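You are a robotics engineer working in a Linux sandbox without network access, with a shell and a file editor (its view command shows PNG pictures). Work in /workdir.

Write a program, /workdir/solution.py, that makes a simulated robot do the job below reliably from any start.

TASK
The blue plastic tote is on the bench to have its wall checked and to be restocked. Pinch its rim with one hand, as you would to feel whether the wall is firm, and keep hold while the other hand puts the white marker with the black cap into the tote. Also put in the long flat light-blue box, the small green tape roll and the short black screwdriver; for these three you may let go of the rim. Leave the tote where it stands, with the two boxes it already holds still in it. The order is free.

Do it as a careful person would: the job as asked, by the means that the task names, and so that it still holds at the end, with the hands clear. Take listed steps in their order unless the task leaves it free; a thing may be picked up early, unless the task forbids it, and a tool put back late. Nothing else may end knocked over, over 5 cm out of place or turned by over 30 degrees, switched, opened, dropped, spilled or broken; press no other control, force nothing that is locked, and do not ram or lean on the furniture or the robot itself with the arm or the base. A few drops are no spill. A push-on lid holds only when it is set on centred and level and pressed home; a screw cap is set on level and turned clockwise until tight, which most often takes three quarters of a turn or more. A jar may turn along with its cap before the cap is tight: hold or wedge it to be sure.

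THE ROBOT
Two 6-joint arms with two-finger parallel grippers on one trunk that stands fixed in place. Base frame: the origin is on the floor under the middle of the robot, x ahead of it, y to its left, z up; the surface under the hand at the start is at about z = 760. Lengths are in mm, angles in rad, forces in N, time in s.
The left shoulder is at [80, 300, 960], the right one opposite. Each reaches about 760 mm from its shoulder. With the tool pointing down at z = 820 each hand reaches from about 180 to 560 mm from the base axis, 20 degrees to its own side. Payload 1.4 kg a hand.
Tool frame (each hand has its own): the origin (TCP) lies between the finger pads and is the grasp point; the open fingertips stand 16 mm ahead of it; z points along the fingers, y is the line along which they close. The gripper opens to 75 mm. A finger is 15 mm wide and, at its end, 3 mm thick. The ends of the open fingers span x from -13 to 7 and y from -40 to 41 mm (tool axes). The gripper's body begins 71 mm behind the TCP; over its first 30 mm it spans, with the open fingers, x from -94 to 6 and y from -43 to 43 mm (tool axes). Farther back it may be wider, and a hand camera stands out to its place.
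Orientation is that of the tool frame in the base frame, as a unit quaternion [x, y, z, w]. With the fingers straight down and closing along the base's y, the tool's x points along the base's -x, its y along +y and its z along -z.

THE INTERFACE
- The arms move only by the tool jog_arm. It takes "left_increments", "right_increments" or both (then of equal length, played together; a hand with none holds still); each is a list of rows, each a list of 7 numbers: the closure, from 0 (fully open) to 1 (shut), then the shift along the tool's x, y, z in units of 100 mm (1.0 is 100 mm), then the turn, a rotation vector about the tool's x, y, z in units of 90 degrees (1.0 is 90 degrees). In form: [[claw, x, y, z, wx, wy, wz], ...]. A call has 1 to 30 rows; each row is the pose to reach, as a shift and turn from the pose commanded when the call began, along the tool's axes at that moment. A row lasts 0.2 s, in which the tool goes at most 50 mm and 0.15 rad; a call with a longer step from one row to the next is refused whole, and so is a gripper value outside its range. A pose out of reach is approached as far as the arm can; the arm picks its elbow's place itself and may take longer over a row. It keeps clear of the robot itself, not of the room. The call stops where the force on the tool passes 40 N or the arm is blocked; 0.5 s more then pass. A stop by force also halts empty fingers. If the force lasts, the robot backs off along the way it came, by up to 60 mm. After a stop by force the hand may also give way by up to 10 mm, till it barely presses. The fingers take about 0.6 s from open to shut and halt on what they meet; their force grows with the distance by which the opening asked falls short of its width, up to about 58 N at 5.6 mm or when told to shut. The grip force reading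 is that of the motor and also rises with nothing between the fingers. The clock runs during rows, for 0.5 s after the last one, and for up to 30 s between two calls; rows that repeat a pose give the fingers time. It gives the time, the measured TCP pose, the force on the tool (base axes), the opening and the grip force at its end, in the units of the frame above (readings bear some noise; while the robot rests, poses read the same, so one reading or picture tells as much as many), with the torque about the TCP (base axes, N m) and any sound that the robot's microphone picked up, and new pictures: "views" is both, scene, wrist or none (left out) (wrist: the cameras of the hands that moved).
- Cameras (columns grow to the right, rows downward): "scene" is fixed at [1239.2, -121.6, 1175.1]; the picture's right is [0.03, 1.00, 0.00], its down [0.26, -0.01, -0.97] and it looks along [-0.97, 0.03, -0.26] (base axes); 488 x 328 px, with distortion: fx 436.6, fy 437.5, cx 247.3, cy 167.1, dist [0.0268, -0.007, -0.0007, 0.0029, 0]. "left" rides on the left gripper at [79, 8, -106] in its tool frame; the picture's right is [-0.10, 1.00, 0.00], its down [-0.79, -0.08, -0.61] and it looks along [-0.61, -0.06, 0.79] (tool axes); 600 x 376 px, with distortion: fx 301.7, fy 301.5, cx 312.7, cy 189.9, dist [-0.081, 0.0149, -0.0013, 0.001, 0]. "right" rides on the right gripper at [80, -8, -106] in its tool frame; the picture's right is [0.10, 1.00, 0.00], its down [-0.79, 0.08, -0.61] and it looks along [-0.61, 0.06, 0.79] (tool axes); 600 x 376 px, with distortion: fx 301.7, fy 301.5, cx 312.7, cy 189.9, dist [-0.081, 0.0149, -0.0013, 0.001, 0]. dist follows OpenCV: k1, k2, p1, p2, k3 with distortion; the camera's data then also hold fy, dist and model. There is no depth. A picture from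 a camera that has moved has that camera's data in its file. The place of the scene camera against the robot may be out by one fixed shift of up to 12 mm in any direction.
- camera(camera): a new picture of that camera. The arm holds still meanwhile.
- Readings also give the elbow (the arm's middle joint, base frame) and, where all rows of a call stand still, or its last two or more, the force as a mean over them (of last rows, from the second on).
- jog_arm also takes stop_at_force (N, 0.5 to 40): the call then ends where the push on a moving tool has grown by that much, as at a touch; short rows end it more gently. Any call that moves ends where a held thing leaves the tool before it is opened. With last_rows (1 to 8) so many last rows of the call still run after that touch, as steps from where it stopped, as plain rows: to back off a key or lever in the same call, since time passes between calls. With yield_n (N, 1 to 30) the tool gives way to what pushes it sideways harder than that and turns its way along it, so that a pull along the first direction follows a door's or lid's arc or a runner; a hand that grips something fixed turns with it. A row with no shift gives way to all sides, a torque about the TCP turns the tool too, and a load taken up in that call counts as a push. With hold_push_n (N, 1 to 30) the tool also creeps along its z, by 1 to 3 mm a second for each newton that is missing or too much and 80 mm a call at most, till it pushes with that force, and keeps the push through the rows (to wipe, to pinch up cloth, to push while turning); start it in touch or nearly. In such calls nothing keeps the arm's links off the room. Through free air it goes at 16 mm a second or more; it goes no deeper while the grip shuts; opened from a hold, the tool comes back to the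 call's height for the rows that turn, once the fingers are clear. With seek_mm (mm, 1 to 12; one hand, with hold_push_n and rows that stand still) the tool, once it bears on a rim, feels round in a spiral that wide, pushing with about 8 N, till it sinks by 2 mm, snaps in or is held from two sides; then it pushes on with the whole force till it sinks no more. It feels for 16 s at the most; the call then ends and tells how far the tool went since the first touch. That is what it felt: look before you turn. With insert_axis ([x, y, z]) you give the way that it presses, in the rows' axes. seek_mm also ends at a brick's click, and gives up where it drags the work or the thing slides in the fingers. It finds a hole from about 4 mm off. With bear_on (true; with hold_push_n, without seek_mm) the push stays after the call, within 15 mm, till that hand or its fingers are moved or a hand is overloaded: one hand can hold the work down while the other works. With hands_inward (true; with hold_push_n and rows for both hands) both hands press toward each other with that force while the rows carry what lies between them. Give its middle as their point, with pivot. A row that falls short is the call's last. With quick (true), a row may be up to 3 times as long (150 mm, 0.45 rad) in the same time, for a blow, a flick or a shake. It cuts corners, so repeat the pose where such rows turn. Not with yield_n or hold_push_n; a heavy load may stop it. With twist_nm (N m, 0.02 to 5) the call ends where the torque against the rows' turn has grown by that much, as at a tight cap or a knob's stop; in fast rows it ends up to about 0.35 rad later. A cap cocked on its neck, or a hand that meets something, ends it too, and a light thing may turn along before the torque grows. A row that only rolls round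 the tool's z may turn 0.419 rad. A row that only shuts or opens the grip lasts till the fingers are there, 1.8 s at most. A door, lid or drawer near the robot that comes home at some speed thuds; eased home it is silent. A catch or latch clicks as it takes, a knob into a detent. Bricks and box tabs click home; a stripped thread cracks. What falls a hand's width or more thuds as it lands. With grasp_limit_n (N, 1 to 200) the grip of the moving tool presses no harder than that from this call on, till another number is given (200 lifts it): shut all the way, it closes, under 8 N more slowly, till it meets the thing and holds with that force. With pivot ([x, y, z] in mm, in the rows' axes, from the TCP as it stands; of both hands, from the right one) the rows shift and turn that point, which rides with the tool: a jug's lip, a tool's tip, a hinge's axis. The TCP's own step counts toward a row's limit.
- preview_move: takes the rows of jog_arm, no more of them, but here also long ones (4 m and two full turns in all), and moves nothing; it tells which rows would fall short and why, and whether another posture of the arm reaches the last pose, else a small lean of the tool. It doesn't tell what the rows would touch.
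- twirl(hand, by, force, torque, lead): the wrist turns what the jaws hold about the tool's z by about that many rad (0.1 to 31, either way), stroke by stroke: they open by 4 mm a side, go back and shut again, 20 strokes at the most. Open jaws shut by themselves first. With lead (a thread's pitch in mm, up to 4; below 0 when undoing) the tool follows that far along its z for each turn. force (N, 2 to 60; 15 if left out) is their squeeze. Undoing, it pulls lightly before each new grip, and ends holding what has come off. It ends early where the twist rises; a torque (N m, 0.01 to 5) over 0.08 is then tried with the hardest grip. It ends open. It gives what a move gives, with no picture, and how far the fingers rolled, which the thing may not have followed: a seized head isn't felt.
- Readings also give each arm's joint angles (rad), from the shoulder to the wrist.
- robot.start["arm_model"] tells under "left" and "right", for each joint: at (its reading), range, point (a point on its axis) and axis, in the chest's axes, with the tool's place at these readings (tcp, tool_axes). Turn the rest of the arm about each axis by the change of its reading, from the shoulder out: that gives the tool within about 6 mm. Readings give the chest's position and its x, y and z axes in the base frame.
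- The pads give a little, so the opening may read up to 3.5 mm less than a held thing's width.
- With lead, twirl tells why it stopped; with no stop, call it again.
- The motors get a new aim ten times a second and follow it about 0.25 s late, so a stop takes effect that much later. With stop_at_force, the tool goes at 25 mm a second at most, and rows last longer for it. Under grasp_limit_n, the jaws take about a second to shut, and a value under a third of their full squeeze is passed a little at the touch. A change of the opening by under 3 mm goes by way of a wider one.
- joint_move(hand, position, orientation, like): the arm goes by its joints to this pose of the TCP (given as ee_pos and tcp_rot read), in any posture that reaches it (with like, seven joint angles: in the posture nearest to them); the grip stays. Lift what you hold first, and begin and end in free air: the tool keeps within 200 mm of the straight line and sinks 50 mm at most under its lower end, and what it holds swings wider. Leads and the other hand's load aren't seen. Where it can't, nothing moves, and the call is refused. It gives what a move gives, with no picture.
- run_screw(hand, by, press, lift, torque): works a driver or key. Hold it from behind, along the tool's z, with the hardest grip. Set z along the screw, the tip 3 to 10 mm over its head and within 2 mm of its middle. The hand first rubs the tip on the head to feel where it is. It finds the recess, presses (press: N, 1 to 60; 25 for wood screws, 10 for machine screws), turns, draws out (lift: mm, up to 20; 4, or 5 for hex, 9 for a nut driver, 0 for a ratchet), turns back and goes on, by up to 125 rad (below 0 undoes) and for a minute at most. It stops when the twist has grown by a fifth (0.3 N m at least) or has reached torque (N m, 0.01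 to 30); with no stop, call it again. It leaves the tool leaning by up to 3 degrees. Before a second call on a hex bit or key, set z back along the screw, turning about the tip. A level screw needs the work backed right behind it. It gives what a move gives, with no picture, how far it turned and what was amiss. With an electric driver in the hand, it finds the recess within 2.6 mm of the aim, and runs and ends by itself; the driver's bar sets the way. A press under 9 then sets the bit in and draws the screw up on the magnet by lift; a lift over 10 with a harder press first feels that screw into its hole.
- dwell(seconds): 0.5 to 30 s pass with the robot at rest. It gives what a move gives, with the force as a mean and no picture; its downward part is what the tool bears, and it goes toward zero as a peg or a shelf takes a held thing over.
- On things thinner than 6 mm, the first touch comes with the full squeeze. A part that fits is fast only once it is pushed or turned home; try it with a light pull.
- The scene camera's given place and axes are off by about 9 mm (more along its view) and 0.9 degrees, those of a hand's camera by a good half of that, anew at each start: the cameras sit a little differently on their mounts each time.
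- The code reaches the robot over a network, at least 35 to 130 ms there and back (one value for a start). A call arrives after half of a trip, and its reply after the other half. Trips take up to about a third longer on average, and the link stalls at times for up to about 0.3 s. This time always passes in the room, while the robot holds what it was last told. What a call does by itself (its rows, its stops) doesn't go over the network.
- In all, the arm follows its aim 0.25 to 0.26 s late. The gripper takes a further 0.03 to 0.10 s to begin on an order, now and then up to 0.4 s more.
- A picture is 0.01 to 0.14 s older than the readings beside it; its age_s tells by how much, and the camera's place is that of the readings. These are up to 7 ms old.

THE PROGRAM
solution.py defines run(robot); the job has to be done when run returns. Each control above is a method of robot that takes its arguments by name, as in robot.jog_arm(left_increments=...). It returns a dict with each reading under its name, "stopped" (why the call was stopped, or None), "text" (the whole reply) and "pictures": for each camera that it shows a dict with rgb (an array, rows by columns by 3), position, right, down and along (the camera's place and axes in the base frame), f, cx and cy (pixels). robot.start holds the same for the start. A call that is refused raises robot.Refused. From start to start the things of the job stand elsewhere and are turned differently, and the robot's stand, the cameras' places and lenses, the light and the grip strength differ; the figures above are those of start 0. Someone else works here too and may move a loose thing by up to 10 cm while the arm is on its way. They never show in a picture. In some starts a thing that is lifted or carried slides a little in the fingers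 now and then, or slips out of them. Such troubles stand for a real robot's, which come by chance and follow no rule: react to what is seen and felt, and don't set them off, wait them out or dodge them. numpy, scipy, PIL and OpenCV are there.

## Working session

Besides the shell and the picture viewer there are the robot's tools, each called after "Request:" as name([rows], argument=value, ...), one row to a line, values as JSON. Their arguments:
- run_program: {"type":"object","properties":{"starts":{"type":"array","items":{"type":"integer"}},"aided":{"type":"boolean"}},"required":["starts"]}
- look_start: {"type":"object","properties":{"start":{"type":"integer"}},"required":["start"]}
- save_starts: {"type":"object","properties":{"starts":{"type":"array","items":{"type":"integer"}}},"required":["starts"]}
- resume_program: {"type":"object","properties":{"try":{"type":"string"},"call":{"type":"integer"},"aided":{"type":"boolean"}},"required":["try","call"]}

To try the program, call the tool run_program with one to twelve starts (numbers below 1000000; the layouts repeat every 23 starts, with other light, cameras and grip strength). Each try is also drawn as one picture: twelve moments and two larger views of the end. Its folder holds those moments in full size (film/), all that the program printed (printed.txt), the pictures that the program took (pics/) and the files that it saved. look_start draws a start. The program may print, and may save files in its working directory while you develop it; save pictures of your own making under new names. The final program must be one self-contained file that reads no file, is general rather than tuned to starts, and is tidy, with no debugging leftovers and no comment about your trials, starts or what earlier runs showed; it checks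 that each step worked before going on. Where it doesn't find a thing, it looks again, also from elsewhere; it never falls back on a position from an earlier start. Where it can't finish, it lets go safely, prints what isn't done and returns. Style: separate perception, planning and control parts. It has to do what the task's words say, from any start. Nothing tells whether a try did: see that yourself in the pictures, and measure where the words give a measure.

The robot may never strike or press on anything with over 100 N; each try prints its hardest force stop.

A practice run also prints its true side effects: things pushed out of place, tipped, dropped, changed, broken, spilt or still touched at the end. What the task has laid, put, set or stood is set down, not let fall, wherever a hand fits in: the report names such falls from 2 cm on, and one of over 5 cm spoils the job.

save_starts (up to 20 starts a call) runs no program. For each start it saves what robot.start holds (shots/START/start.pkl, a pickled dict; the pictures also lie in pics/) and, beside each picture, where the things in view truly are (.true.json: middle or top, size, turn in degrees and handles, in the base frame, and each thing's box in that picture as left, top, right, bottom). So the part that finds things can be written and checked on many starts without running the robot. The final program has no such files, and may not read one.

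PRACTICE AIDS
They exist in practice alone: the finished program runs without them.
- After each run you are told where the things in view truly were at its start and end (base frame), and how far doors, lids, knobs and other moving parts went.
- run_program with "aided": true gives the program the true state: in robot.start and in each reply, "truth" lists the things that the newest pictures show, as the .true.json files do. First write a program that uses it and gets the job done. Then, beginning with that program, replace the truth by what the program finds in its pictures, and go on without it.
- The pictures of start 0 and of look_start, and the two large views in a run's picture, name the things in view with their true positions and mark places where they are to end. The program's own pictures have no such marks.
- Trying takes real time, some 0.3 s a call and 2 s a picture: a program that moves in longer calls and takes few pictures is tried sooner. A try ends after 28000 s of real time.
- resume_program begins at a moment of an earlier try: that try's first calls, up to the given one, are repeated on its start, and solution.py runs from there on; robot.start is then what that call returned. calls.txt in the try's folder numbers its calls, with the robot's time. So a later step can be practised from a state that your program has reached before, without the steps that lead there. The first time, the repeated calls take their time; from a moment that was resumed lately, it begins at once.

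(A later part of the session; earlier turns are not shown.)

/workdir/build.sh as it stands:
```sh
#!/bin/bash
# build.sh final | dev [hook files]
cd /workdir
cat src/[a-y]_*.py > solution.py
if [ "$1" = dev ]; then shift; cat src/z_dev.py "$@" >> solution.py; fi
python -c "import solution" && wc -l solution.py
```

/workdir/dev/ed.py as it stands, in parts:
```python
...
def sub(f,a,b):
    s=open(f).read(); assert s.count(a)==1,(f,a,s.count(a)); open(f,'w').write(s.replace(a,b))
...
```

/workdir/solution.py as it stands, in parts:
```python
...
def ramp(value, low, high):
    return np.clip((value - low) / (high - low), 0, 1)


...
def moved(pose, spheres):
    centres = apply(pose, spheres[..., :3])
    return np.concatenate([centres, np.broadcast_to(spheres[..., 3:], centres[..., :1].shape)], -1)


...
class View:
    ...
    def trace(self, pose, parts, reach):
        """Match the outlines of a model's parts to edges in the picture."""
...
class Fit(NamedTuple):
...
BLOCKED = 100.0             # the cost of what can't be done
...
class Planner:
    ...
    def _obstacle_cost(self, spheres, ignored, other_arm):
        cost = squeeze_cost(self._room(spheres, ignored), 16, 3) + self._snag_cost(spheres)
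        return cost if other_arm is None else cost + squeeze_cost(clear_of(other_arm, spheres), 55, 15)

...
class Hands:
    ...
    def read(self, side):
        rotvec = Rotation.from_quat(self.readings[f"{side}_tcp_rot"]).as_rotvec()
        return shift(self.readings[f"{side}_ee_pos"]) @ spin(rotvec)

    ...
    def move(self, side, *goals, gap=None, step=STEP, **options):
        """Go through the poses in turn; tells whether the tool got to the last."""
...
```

```bash
cd /workdir && cat src/f_act.py
```

```text
# ======================================================================================
# Control
# ======================================================================================


class Setback(Exception):
    """A step didn't work out; it can be tried again."""
    weight = 1      # the attempts that it uses up


class Impasse(Setback):
    """There is no plan for a step, and only a fresh look might give one."""
    weight = 3


class Hands:
    """Moves the arms. The poses that go in and out are true ones, as far as the world knows."""

    STEP = 30.0         # mm a row
    ROWS = 20           # in a call
    TOUCH_FORCE = 18
    FRICTION = 6        # the upward force that the joints' friction may show
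    BEARING = 10        # the upward force from which the tool surely stands on something

    def __init__(self, robot, world):
        self.robot, self.world = robot, world
        self.readings = dict(robot.start)
        self.closure = {side: 0.0 for side in SIDES}

    def read(self, side):
        rotvec = Rotation.from_quat(self.readings[f"{side}_tcp_rot"]).as_rotvec()
        return shift(self.readings[f"{side}_ee_pos"]) @ spin(rotvec)

    def tool(self, side):
        return self.world.true_tool(side, self.read(side))

    def gap(self, side):
        return self.readings[f"{side}_finger_gap"]

    def upward_force(self, side):
        return self.readings[f"{side}_contact_force"][2]

    def grips(self, side, width):
        """Whether the fingers press on something of about this width."""
        return width - 8 < self.gap(side) < width + 5 and self.readings[f"{side}_finger_force"] > 5

    def spheres(self, side):
        return Posture(side, self.tool(side)).spheres(self.gap(side))

    def miss(self, side, goal):
        """From the goal to the tool, in the base frame."""
        return place_of(self.tool(side)) - place_of(goal)

    def move(self, side, *goals, gap=None, step=STEP, **options):
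        """Go through the poses in turn; tells whether the tool got to the last."""
        if gap is not None:
            self.closure[side] = 1 - gap / FULL_GAP
        poses = [self.read(side)]
        for goal in within_reach(side, self.world.read_tool(side, np.array(goals))):
            poses.extend(route(side, poses[-1], goal, step))
        poses = in_short_steps(poses)
        for first in range(0, len(poses) - 1, self.ROWS):
            rows = untwist(inverse(poses[first]) @ poses[first + 1:first + 1 + self.ROWS])
            if self._jog(side, rows, **options)["stopped"]:
                return False
        return apart(self.read(side), poses[-1])[0] < 35

    def rise(self, side, height):
        """Go straight up until the tool is truly this high."""
        for _ in range(3):
            if self.tool(side)[2, 3] < height - 7:
                self.move(side, at_height(self.tool(side), height + 7))

    def descend(self, side, goal, heights):
        """Come down to these heights over the goal.

        The soft joints trail by some mm. Each stage makes up for the lag of the one before,
        and as the tool never turns back, the lag stays much the same.
        """
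        for height in heights:
            if self.upward_force(side) > self.BEARING:
                break
            stage = raised(goal, np.clip(self.miss(side, goal)[2], 0, height))
            self.move(side, stage, **({"stop_at_force": self.TOUCH_FORCE} if height < 10 else {}))

    def land(self, side, goal, heights):
        """Descend, and push on while the joints merely stick; tells whether nothing was in the way."""
        self.descend(side, goal, heights)
        for _ in range(3):
            height = self.miss(side, goal)[2]
            if height < heights[-1] + 3 or self.upward_force(side) > self.FRICTION:
                break
            self.move(side, raised(goal, max(height - 8, heights[-1])), stop_at_force=self.TOUCH_FORCE)
        return self.miss(side, goal)[2] < heights[-1] + 7

    def settle(self, side, goal):
        """Close the last few mm to the goal, for as long as that gets the tool nearer."""
        before = np.inf
        while 1.5 < norm(self.miss(side, goal)) < before - 1:
            before = norm(self.miss(side, goal))
            self.land(side, goal, [0])

    def press(self, side):
        """Bear lightly on what is just under the tool; the soft joints keep it up through the next move."""
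        self.move(side, raised(self.tool(side), -27), step=10, stop_at_force=self.TOUCH_FORCE)

    def sweep(self, side, goal):
        """Go sideways to the goal, after coming down; tells whether nothing was in the way.

        As the joints turn back they let the tool sink, most of all when it is drawn inward.
        """
        start = self.tool(side)
        way = unit(place_of(goal) - place_of(start))
        sag = 3 + 5 * max(0, -dot(way, Posture(side, start).outward))
        return self.move(side, raised(shift(10 * way) @ start, sag), raised(goal, sag), step=10,
                         stop_at_force=self.TOUCH_FORCE)

    def open_to(self, side, gap):
        self.closure[side] = 1 - min(gap, FULL_GAP) / FULL_GAP
        self._jog(side, np.zeros((2, 6)))

    def close(self, side, force):
        self.closure[side] = 1.0
        self._jog(side, np.zeros((4, 6)), grasp_limit_n=force)

    def shot(self, side):
        picture = self._jog(side, np.zeros((1, 6)), views="wrist")["pictures"][side]
        return Shot(side, picture, self.read(side), self.gap(side), self.spheres(OTHER[side]))

    def _jog(self, side, twists, views="none", **options):
        rows = np.c_[np.full(len(twists), self.closure[side]), twists / np.repeat([100, 90 * DEG], 3)]
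        reply = self.robot.jog_arm(**{f"{side}_increments": rows.tolist()}, views=views, **options)
        self.readings.update(reply)
        self.world.follow(side, self.read(side))
        return reply


class Job:
    ATTEMPTS = 8
    GRIP_FORCE = 25
    PINCH_FORCE = 15
    SURE, PLAUSIBLE = 0.5, 0.3      # qualities of a guess
    # Places to look from: x, y (toward the hand's own side), z, heading (likewise), lean.
    SURVEY = [(360, 380, 1000, 0, 30), (240, 400, 1010, 18, 16), (280, 200, 1020, -35, 22),
              (240, 290, 1000, 0, 15)]
    SWEEP = [(260, 400, 980, 15, 5), (430, 440, 970, 10, 25), (440, 240, 970, -10, 25),
             (260, 180, 980, -20, 5)]
    REST = (280, 340, 1000, 0, 12)

    def __init__(self, robot):
        self.world = World()
        self.eyes = Eyes(self.world)
        self.planner = Planner(self.world)
        self.hands = Hands(robot, self.world)
        self.last_side = None       # the side that last reached for something
        self.pinching = None        # the side that holds the rim
        self.load = None
        self.lifted = set()         # so it may have dropped onto its edge
        self.carried = set()        # so it may have dropped into the tote
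        self.stowed = set()         # set down in the tote, and not taken up since
        self.unseen = set()         # set down in the tote, but not made out there

    # ---- the whole job

    def do(self):
        self.survey()
        for thing in 2 * GOODS:     # what the first round leaves may be free to take in the second
            self.persist(thing)
            self.let_go_of_rim()

    def persist(self, thing):
        attempts = self.ATTEMPTS
        while self.find(TOTE) and (found := self.find(thing)) and not self.done(thing) and attempts > 0:
            try:
                self.make_room(thing, found)
                self.stow(thing)
                attempts -= 1
            except Setback as setback:
                print(f"{thing.name}: {setback}")
                attempts -= setback.weight
                self.put_back()

    def done(self, thing):
        return thing in self.stowed and self.world.in_tote(thing)

    def stow(self, thing):
        if thing is MARKER and not self.pinching:
            self.pinch_rim()
        transfer = self.plan(thing)
        self.pick_up(transfer)
        self.set_down(transfer)

    def plan(self, thing):
        rest = [other for other in GOODS if other is not thing and not self.world.in_tote(other)]
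        for side in self.free_sides(thing):
            transfer = self.planner.transfers([thing] + rest, side, self.hands.spheres(OTHER[side]))
            if transfer:
                return transfer
        raise self.impasse(thing, "there is no way to take it up and bring it into the tote")

    def free_sides(self, thing):
        """The hands that could reach for a thing, the nearer first, each with the other out of its way."""
        for side in self.planner.sides_for(thing):
            if side != self.pinching:
                self.rest(OTHER[side])
                yield side

    def impasse(self, thing, why):
        """With no plan for a thing, both hands are freed and it is looked for anew."""
        self.let_go_of_rim()
        self.eyes.note_miss(thing)
        return Impasse(why)

    def withdraw(self):
        """Leave both hands empty and clear."""
        self.put_back()
        self.let_go_of_rim()
        for side in SIDES:
            self.rest(side)

    def report(self):
        for thing in GOODS:
            if not self.done(thing):
                seems = "seems to have fallen into" if self.world.in_tote(thing) else "wasn't put into"
                print(f"Not done: the {thing.name} {seems} the tote.")
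            elif thing in self.unseen:
                print(f"The {thing.name} was set down in the tote, but can't be made out there.")
            else:
                print(f"The {thing.name} is in the tote.")

    # ---- looking

    def station(self, side, x, y, z, heading, lean):
        return upright([x, y * SIDES[side], z], heading * SIDES[side] * DEG, lean * DEG)

    def travel(self, side, goal):
        """Take the empty hand there, above all that is on the bench; tells whether it arrived."""
        self.hands.rise(side, TRAVEL_Z)
        return self.hands.move(side, goal, gap=FULL_GAP)

    def rest(self, side):
        goal = self.station(side, *self.REST)
        if side != self.pinching and norm(self.hands.miss(side, goal)) > 40:
            self.travel(side, goal)

    def look_round(self, side, stations, into_tote=False):
        poses = [self.station(side, *station) for station in stations]
        if into_tote:
            poses.append(overlook(side, self.world.pose(TOTE)))
        shots = []
        for pose in poses:
            self.travel(side, pose)
            shots.append(self.hands.shot(side))
        self.rest(side)
        return shots

    def survey(self):
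        shots = []
        for side in SIDES:
            own = self.look_round(side, self.SURVEY)
            self.eyes.calibrate(own)
            shots += reversed(own)
        for thing in (TOTE, TAPE, BOX, MARKER, SCREWDRIVER):
            if guess := self.eyes.choose(self.eyes.guesses(shots, thing, TABLE_Z), self.SURE):
                self.eyes.adopt(guess, shots)

    def find(self, thing):
        """Look round until the thing's place is known; gives the model of how it lies, or None."""
        if not (self.world.knows(thing) or self.world.knows(UPENDED.get(thing))):
            self.look_for(thing)
        return next(filter(self.world.knows, [thing, UPENDED.get(thing)]), None)

    def look_for(self, thing):
        cases = [(thing, TABLE_Z)]
        if thing in self.lifted and thing in UPENDED:
            cases.append((UPENDED[thing], TABLE_Z))
        if thing in self.carried:
            cases.append((thing, STOCK_Z))
        sides = sorted(SIDES, key=lambda side: (side == self.pinching, side != self.last_side))
        guesses, shots = [], []
        for side, stations in product(sides, (self.SURVEY, self.SWEEP)):
            if side == self.pinching:
                self.let_go_of_rim()
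            self.rest(OTHER[side])
            new = self.look_round(side, stations, into_tote=thing in self.carried)
            shots += new
            for model, level in cases:
                guesses += self.eyes.guesses(new, model, level)
            if self.eyes.choose(guesses, self.SURE):
                break
        if guess := self.eyes.choose(guesses, self.PLAUSIBLE):
            self.eyes.adopt(guess, shots)

    def confirm(self, side, thing, expected):
        """Look again; unless it is hidden, the thing must show about where the plan took it to be.

        If it was missed at this place before and then found here after all, a poorer sight will do.
        """
        shot = self.hands.shot(side)
        bar = Eyes.LENIENT if self.eyes.missed(thing, expected) else Eyes.FAIR
        if not (self.eyes.track(shot, thing, bar) or self.eyes.hidden(shot, thing)):
            self.eyes.note_miss(thing)
            raise Setback(f"the {thing.name} isn't seen where it was")
        distance, angle = apart(expected, self.world.pose(thing))
        if distance > 20 or (angle > 10 * DEG and not thing.round):
            raise Setback(f"the {thing.name} lies {distance:.0f} mm and {angle / DEG:.0f} degrees "
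                          "from where it was thought to be")

    # ---- reaching

    def reach_for(self, side, thing, grip, width, opening, depth):
        """Bring the open fingers down round a thing, or its rim, looking at it on the way."""
        hands, expected, self.last_side = self.hands, self.world.pose(thing), side

        def aim():
            self.confirm(side, thing, expected)
            return self.world.pose(thing) @ grip

        def require(success, what):
            if not success:
                self.planner.avoid(goal, opening)
                raise Setback(f"the fingers didn't get {what} the {thing.name}")

        goal = expected @ grip
        require(self.travel(side, viewpoint(goal)), "near")
        over = raised(aim(), depth + 25)
        hands.open_to(side, opening)
        require(hands.move(side, backed_off(over, CARRY_Z + 10), over), "over")
        goal = aim()
        hands.descend(side, goal, [depth + 12, depth + 3])
        for _ in range(2):
            if norm(hands.miss(side, goal)[:2]) > 2:
                hands.descend(side, goal, [depth + 1])
        hands.land(side, goal, [5])
        goal = aim()
        hands.settle(side, goal)
        if 5 < hands.miss(side, goal)[2] < depth - 4 and opening > width + 15:
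            # A finger may stand on something beside the thing; nearer to it, there may be room.
            hands.open_to(side, width + 5)
            hands.settle(side, goal)
        require(norm(hands.miss(side, goal)) < 7, "down round")

    # ---- the rim

    def pinch_rim(self):
        for side in reversed(self.planner.sides_for(MARKER)):
            grip = self.planner.pinch(side, MARKER)
            if grip is not None:
                break
        else:
            raise self.impasse(MARKER, "no place on the rim leaves room for the other hand")
        self.rest(OTHER[side])
        self.reach_for(side, TOTE, grip, RIM_WIDTH, PINCH_OPENING, 18)
        self.hands.close(side, self.PINCH_FORCE)
        self.pinching = side
        self.check_pinch()

    def check_pinch(self):
        if self.pinching and not self.hands.grips(self.pinching, RIM_WIDTH):
            self.put_back()
            self.planner.avoid(self.hands.tool(self.pinching), PINCH_OPENING)
            self.let_go_of_rim()
            raise Setback("the rim isn't between the fingers")

    def let_go_of_rim(self):
        side, self.pinching = self.pinching, None
        if side:
            self.hands.open_to(side, PINCH_OPENING)
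            self.rest(side)

    # ---- the things

    def make_room(self, thing, found):
        """Where a thing is hard to grip as it lies, or stands on its edge, push it with shut fingers."""
        upended = found is not thing
        if not upended and (self.world.in_tote(thing) or self.planner.transfer_cost(thing) < AWKWARD):
            return
        for side in self.free_sides(found):
            nudge = self.planner.nudge(found, side, self.hands.spheres(OTHER[side]),
                                       self.world.first_places[thing])
            if nudge:
                self.push(nudge)
                raise Setback("it had to be tipped over" if upended else "it had to be pushed clear")
        if upended:
            raise self.impasse(found, "there is no way to tip it over")

    def push(self, nudge):
        self.reach_for(nudge.side, nudge.thing, nudge.start, 0, NUDGE_OPENING, 18)
        end = self.world.pose(nudge.thing) @ nudge.end
        self.eyes.note_miss(nudge.thing)
        if nudge.drags:
            self.hands.press(nudge.side)
        if not self.hands.sweep(nudge.side, end):
            self.planner.avoid(self.hands.tool(nudge.side), NUDGE_OPENING)

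    def pick_up(self, transfer):
        hands, thing, side = self.hands, transfer.thing, transfer.side
        self.reach_for(side, thing, transfer.grip, thing.width, thing.opening, thing.height)
        hands.close(side, self.GRIP_FORCE)
        level = self.world.levels[thing]
        self.world.forget(thing)
        if not hands.grips(side, thing.width):
            hands.open_to(side, thing.opening)
            self.planner.avoid(hands.tool(side), thing.opening)
            raise Setback("the fingers didn't close on it")
        self.load = Load(transfer, hands.tool(side) @ transfer.in_hand, level, transfer.in_hand)
        self.lifted.add(thing)
        self.stowed.discard(thing)
        if (clear := self.load.drawn_out(hands.tool(side), self.world.pose(TOTE))) is not None:
            hands.move(side, clear, step=12)
        self.lift()
        self.look_at_load()
        self.lift()

    def lift(self):
        """Raise the load clear of the rim, and by as much more as the arm yields when it goes up."""
        side = self.load.transfer.side
        self.hands.rise(side, self.load.carried(self.hands.tool(side))[2, 3] + 10)

    def check_load(self):
        transfer = self.load.transfer
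        if not self.hands.grips(transfer.side, transfer.thing.width):
            self.load = None
            self.hands.open_to(transfer.side, transfer.thing.width + RELEASE_WIDENING)
            raise Setback("it has slipped out of the fingers")

    def look_at_load(self):
        """See how the load sits in the hand, as it may slide; gives the picture."""
        load = self.load
        shot = self.hands.shot(load.transfer.side)
        self.check_load()
        load.in_hand = self.eyes.in_hand(shot, load.transfer.thing, load.in_hand)
        return shot

    def set_down(self, transfer):
        hands, load, thing, side = self.hands, self.load, transfer.thing, transfer.side

        def goal():
            return load.laid(self.world.pose(TOTE) @ transfer.spot, STOCK_Z)

        def require(success, what):
            self.check_load()
            self.check_pinch()
            if not success:
                self.planner.avoid(goal(), thing.width)
                raise Setback(what)

        self.carried.add(thing)
        require(hands.move(side, load.carried(goal())), "the hand didn't get over the tote")
        shot = self.look_at_load()
        require(self.eyes.track(shot, TOTE, load=load), "the tote isn't seen under it")
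        hands.descend(side, goal(), [34, 26])
        self.check_load()
        if not hands.land(side, goal(), [8, 0]):
            self.look_at_load()
        require(hands.miss(side, goal())[2] < 7, "something is in the way in the tote")
        laid, view = hands.tool(side) @ load.in_hand, viewpoint(goal())
        self.release()
        self.stowed.add(thing)
        self.check_stowed(side, thing, laid, view)

    def check_stowed(self, side, thing, laid, view):
        """The thing must show in the tote, or at least nowhere else."""
        self.world.put(thing, laid, STOCK_Z)
        self.travel(side, view)
        if not self.eyes.track(self.hands.shot(side), thing):
            self.world.forget(thing)
            if not self.find(thing):
                self.world.put(thing, laid, STOCK_Z)
                self.unseen.add(thing)

    def put_back(self):
        """Set what a hand still holds down where it was taken up."""
        if self.load:
            load, side = self.load, self.load.transfer.side
            goal = load.laid(load.origin, load.level)
            self.lift()
            self.hands.move(side, load.carried(goal))
            self.hands.land(side, goal, [26, 8, 0])
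            self.release()

    def release(self):
        transfer, self.load = self.load.transfer, None
        self.hands.open_to(transfer.side, transfer.thing.width + RELEASE_WIDENING)
        self.hands.move(transfer.side, raised(self.hands.tool(transfer.side), 35), step=12)


def run(robot):
    job = Job(robot)
    try:
        job.do()
    except Exception as error:      # such as a refused move; the hands must still let go safely
        print(f"Stopped early: {error!r}")
    job.withdraw()
    job.report()
```

```bash
cd /workdir && cp -r src src_v8 && ./build.sh final && awk 'length > 105 {print FILENAME": "FNR": "length}' solution.py; python -m pyflakes solution.py 2>&1 | head; python - <<'E'
import re,ast
src=open('/workdir/solution.py').read()
t=ast.parse(src)
names=set()
for n in ast.walk(t):
    if isinstance(n,(ast.FunctionDef,ast.ClassDef)): names.add(n.name)
    if isinstance(n,ast.Name) and isinstance(n.ctx,ast.Store): names.add(n.id)
    if isinstance(n,ast.Attribute) and isinstance(n.ctx,ast.Store): names.add(n.attr)
    if isinstance(n,ast.arg): names.add(n.arg)
for n in sorted(names):
    c=len(re.findall(r'\b'+re.escape(n)+r'\b',src))
    if c<2: print(n,c)
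E
grep -n -i "truth\|debug\|trial\|start [0-9]\|open(" solution.py
```

```text
1777 solution.py
solution.py: 493: 106
solution.py: 605: 106
solution.py: 1022: 109
solution.py: 1244: 108
solution.py: 1386: 108
solution.py: 1484: 107
python3.13: No module named pyflakes
run 1
```

```bash
cd /workdir && for n in 493 605 1022 1244 1386 1484; do sed -n ${n}p solution.py; done; cat dev/ed.py
```

```text
        fall = ramp(value[:, :-12] - value[:, 12:], part.contrast, 1) * (usable[:, :-12] & usable[:, 12:])
    weakest = min(1 - amiss[side == k].sum() / ((on_edge | amiss)[side == k].sum() + 2) for k in range(4))
    return np.where(room < least, BLOCKED, 3 * ramp(room, ample, tight) ** 2 + 12 * ramp(room, tight, least))
        spot_costs = spot_costs + self._obstacle_cost(moved(tote @ spots, thing.spheres), to_be_moved, None)
        """Bear lightly on what is just under the tool; the soft joints keep it up through the next move."""
        """The hands that could reach for a thing, the nearer first, each with the other out of its way."""
B,C,D,E,F,Zd,A=['/workdir/src/'+n for n in ('b_things.py','c_see.py','d_world.py','e_plan.py','f_act.py','z_dev.py','a_base.py')]
def sub(f,a,b):
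    s=open(f).read(); assert s.count(a)==1,(f,a,s.count(a)); open(f,'w').write(s.replace(a,b))
def between(f,a,b,new):
    s=open(f).read(); i=s.index(a); j=s.index(b,i); open(f,'w').write(s[:i]+new+s[j:])
```

```bash
cd /workdir && python - <<'E'
exec(open('dev/ed.py').read())
sub(C,"""        fall = ramp(value[:, :-12] - value[:, 12:], part.contrast, 1) * (usable[:, :-12] & usable[:, 12:])
""","""        fall = ramp(value[:, :-12] - value[:, 12:], part.contrast, 1)
        fall *= usable[:, :-12] & usable[:, 12:]
""")
sub(C,"""    weakest = min(1 - amiss[side == k].sum() / ((on_edge | amiss)[side == k].sum() + 2) for k in range(4))
    return Fit(pose, offset[:6] * leeway, spread[:6, :6] * np.outer(leeway, leeway),
               on_edge.sum() / ((on_edge | amiss).sum() + 1), weakest, trace.in_view)
""","""    judged = on_edge | amiss
    weakest = min(1 - amiss[side == k].sum() / (judged[side == k].sum() + 2) for k in range(4))
    return Fit(pose, offset[:6] * leeway, spread[:6, :6] * np.outer(leeway, leeway),
               on_edge.sum() / (judged.sum() + 1), weakest, trace.in_view)
""")
sub(E,"""    return np.where(room < least, BLOCKED, 3 * ramp(room, ample, tight) ** 2 + 12 * ramp(room, tight, least))
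""","""    cost = 3 * ramp(room, ample, tight) ** 2 + 12 * ramp(room, tight, least)
    return np.where(room < least, BLOCKED, cost)
""")
sub(E,"""        spot_costs = spot_costs + self._obstacle_cost(moved(tote @ spots, thing.spheres), to_be_moved, None)
""","""        spot_costs += self._obstacle_cost(moved(tote @ spots, thing.spheres), to_be_moved, None)
""")
sub(F,'''"""Bear lightly on what is just under the tool; the soft joints keep it up through the next move."""''',
 '''"""Bear lightly on what is just under the tool; the push lasts through the next move."""''')
sub(F,'''"""The hands that could reach for a thing, the nearer first, each with the other out of its way."""''',
 '''"""The hands that could reach for a thing, the nearer first; the other is moved aside."""''')
E
./build.sh final && awk 'length > 105 {print FILENAME": "FNR": "length}' solution.py; cp solution.py dev/final_v2.py; cat src/z_dev.py | head -100
```

```text
1780 solution.py


# ---------------- DEV HARNESS (not in the final program) ----------------
import pickle, traceback
np.set_printoptions(suppress=True, precision=1, linewidth=200)
_NAMES={TOTE:'blue tote',MARKER:'marker pen',BOX:'nozzle strip box',TAPE:'insulating tape',SCREWDRIVER:'stubby screwdriver',BOX_ON_EDGE:'nozzle strip box'}
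_LOG={'calls':[],'disc':[],'obs':[],'inhand':[]}; _TRUTH={}; _LINES=[]
def _say(*a): _LINES.append(' '.join(str(x) for x in a))
class _Rec:
    def __init__(s,robot):
        s.robot=robot; s.start=robot.start; s.Refused=robot.Refused; s.note(robot.start); s.n=0
    def note(s,r):
        for t in r.get('truth') or []: _TRUTH[t['name']]=t
    def jog_arm(s,**k):
        r=s.robot.jog_arm(**k); s.note(r); s.n+=1
        _LOG['calls'].append((k,r))
        h='left' if 'left_increments' in k else 'right'; rows=np.array(k[h+'_increments'])
        if k['views']=='none': _say(f"  #{s.n} t{r['time_s']:.1f} {h[0]} n{len(rows)} d{rows[-1,1:4]*100} {'F' if 'stop_at_force' in k else ''} -> {r[h+'_ee_pos']} gap {r[h+'_finger_gap']} ff {r[h+'_finger_force']} F {r[h+'_contact_force']}", r['stopped'] or '', *[l for l in r['text'].split('\n') if not l.startswith(('time_s','left_','right_','chest','stopped')) and 'joints allow' not in l])
        return r
def _tp(thing):
    t=_TRUTH.get(_NAMES[thing])
    return None if t is None else (lying(t['centre'][0],t['centre'][1],t['foot_top_z'][0],t['yaw']*DEG))
_match=Eyes._match; _FITS=[]
def _match2(view,camera,thing,pose,nudges):
    f=_match(view,camera,thing,pose,nudges); _FITS.append((thing,f,view,camera)); return f
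Eyes._match=staticmethod(_match2)
def _err(s,thing,W=None):
    W=s.world.pose(thing) if W is None else W; e=f"at {W[:3,3].round()} {yaw_of(W)/DEG:.0f}"
    if _tp(thing) is not None: e+=f" err {(W[:2,3]-_tp(thing)[:2,3]).round()} {((yaw_of(W)-yaw_of(_tp(thing)))/DEG+90)%180-90:.0f}"
    return e
def _fs(f): return f"s{f.support:.2f} w{f.weakest:.2f} v{f.in_view:.2f}"
_disc=Eyes.guesses
def _disc2(s,shots,thing,levels):
    _FITS.clear(); r=_disc(s,shots,thing,levels)
    c=sorted([(f.merit*np.sqrt(likeness(v,t,f.pose)),f,cam@f.pose,likeness(v,t,f.pose)) for t,f,v,cam in _FITS],key=lambda x:-x[0])
    other=[x for x in c if norm(x[2][:2,3]-c[0][2][:2,3])>60]
    _say('   DISCOVER',thing.name,*[f"| q{q:.2f} {_fs(f)} l{l:.2f} {_err(s,thing,W)}" for q,f,W,l in c[:1]+other[:1]])
    _LOG['disc'].append(dict(shots=[tuple(x) for x in shots],thing=thing.name,levels=[levels],before=_snap(s),mounts=dict(s.mounts),bench=dict(s.bench_colours),truth=dict(_TRUTH)))
    return r
Eyes.guesses=_disc2
_adopt=Eyes.adopt
def _adopt2(s,g,shots):
    _say('   ADOPT',g.thing.name,f"q{g.quality:.2f} level {g.level:.0f}",_err(s,g.thing,g.pose)); return _adopt(s,g,shots)
Eyes.adopt=_adopt2
def _snap(s): return (s.world.state.copy(),s.world.covariance.copy(),{k.name:v for k,v in s.world.levels.items()})
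_obs=Eyes.track
def _obs2(s,shot,aim,bar=Eyes.FAIR,bystanders=THINGS,load=None):
    held,in_hand=(load.transfer.thing,load.in_hand) if load else (None,None)
    before=_snap(s)
    t0=s.world.true_tool(shot.side,shot.read); _FITS.clear()
    r=_obs(s,shot,aim,bar,bystanders,load)
    seen=[t for t,f,_,_ in _FITS if Eyes._convincing(t,f,bar if t is aim else Eyes.STRICT)]
    for t,f,v,_ in _FITS:
        if t is aim and f.in_view>0.05: _say('     ','SEE' if r else 'no ' if bystanders else 'n/a',t.name[:8],_err(s,t),_fs(f),f"l{likeness(v,t,f.pose):.2f} obs{len(_LOG['obs'])}")
    t1=s.world.true_tool(shot.side,shot.read); d=untwist(inverse(shot.read)@t1); c=untwist(inverse(t0)@t1)
    if bystanders: _say(f"    obs{len(_LOG['obs'])} {shot.side} hand err {d[:3].round()} {d[3:]/DEG} change {c[:3].round()} {c[3:]/DEG}",*[t.name[:4] for t in seen if t is not aim])
    tr=next((r_.get('truth') for _,r_ in _LOG['calls'][::-1] if r_.get('pictures',{}).get(shot.side) is shot.picture),None)
    _LOG['obs'].append(dict(shot=tuple(shot),wanted=[aim.name],bystanders=bool(bystanders),held=held and held.name,in_hand=in_hand,before=before,tool=t1,mount=s.mounts[shot.side],bench=s.bench_colours[shot.side],
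        poses={t.name:s.world.pose(t) for t in s.world.levels},seen=[t.name for t in seen],truth=tr,fits={t.name:tuple(f) for t,f,_,_ in _FITS}))
    return r
Eyes.track=_obs2
_ih=Eyes.in_hand
def _ih2(s,shot,thing,guess):
    r=_ih(s,shot,thing,guess); d=untwist(inverse(guess)@r) if r is not None else None
    _say('    in hand',thing.name,*(('none',) if d is None else (d[:3],d[3:]/DEG)))
    _LOG['inhand'].append(dict(shot=tuple(shot),thing=thing.name,guess=guess,result=r,mount=s.mounts[shot.side],bench=s.bench_colours[shot.side]))
    return r
Eyes.in_hand=_ih2
def _wrap(name):
    f=getattr(Job,name)
    def g(s,*a,**k):
        extra=''
        if a and isinstance(a[0],Transfer):
            t=a[0]; tool=s.world.pose(TOTE)@t.spot@inverse(t.in_hand)
            extra=f"{t.thing.name} {t.side} cost {t.cost:.1f} spot {t.spot[:2,3]} {yaw_of(t.spot)/DEG:.0f} tilt {np.arccos(min(1,-tool[2,2]))/DEG:.0f} slack {Posture(t.side,tool).slack:.0f} goal {place_of(tool)}"
        if a and isinstance(a[0],Nudge):
            t=a[0]; P=s.world.pose(t.thing); tool=P@t.start
            extra=f"{t.thing.name} {t.side} drags {t.drags} tip {apply(t.start,fingertips(0)).mean(0)} stroke {place_of(P@t.end)-place_of(tool)} tilt {np.arccos(min(1,-tool[2,2]))/DEG:.0f} slack {Posture(t.side,tool).slack:.0f} goal {place_of(tool)}"
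        _say('==',name,extra)
        try: return f(s,*a,**k)
        except Setback as e: _say('!!',e); raise
    setattr(Job,name,g)
for _n in ('survey','pinch_rim','plan','pick_up','set_down','release','put_back','withdraw','push'): _wrap(_n)
_run=run
def run(robot):
    try: _run(_Rec(robot))
    except Exception: print(traceback.format_exc())
    finally:
        open('trace.txt','w').write('\n'.join(_LINES)+'\n'); pickle.dump(_LOG,open('log.pkl','wb'))
```

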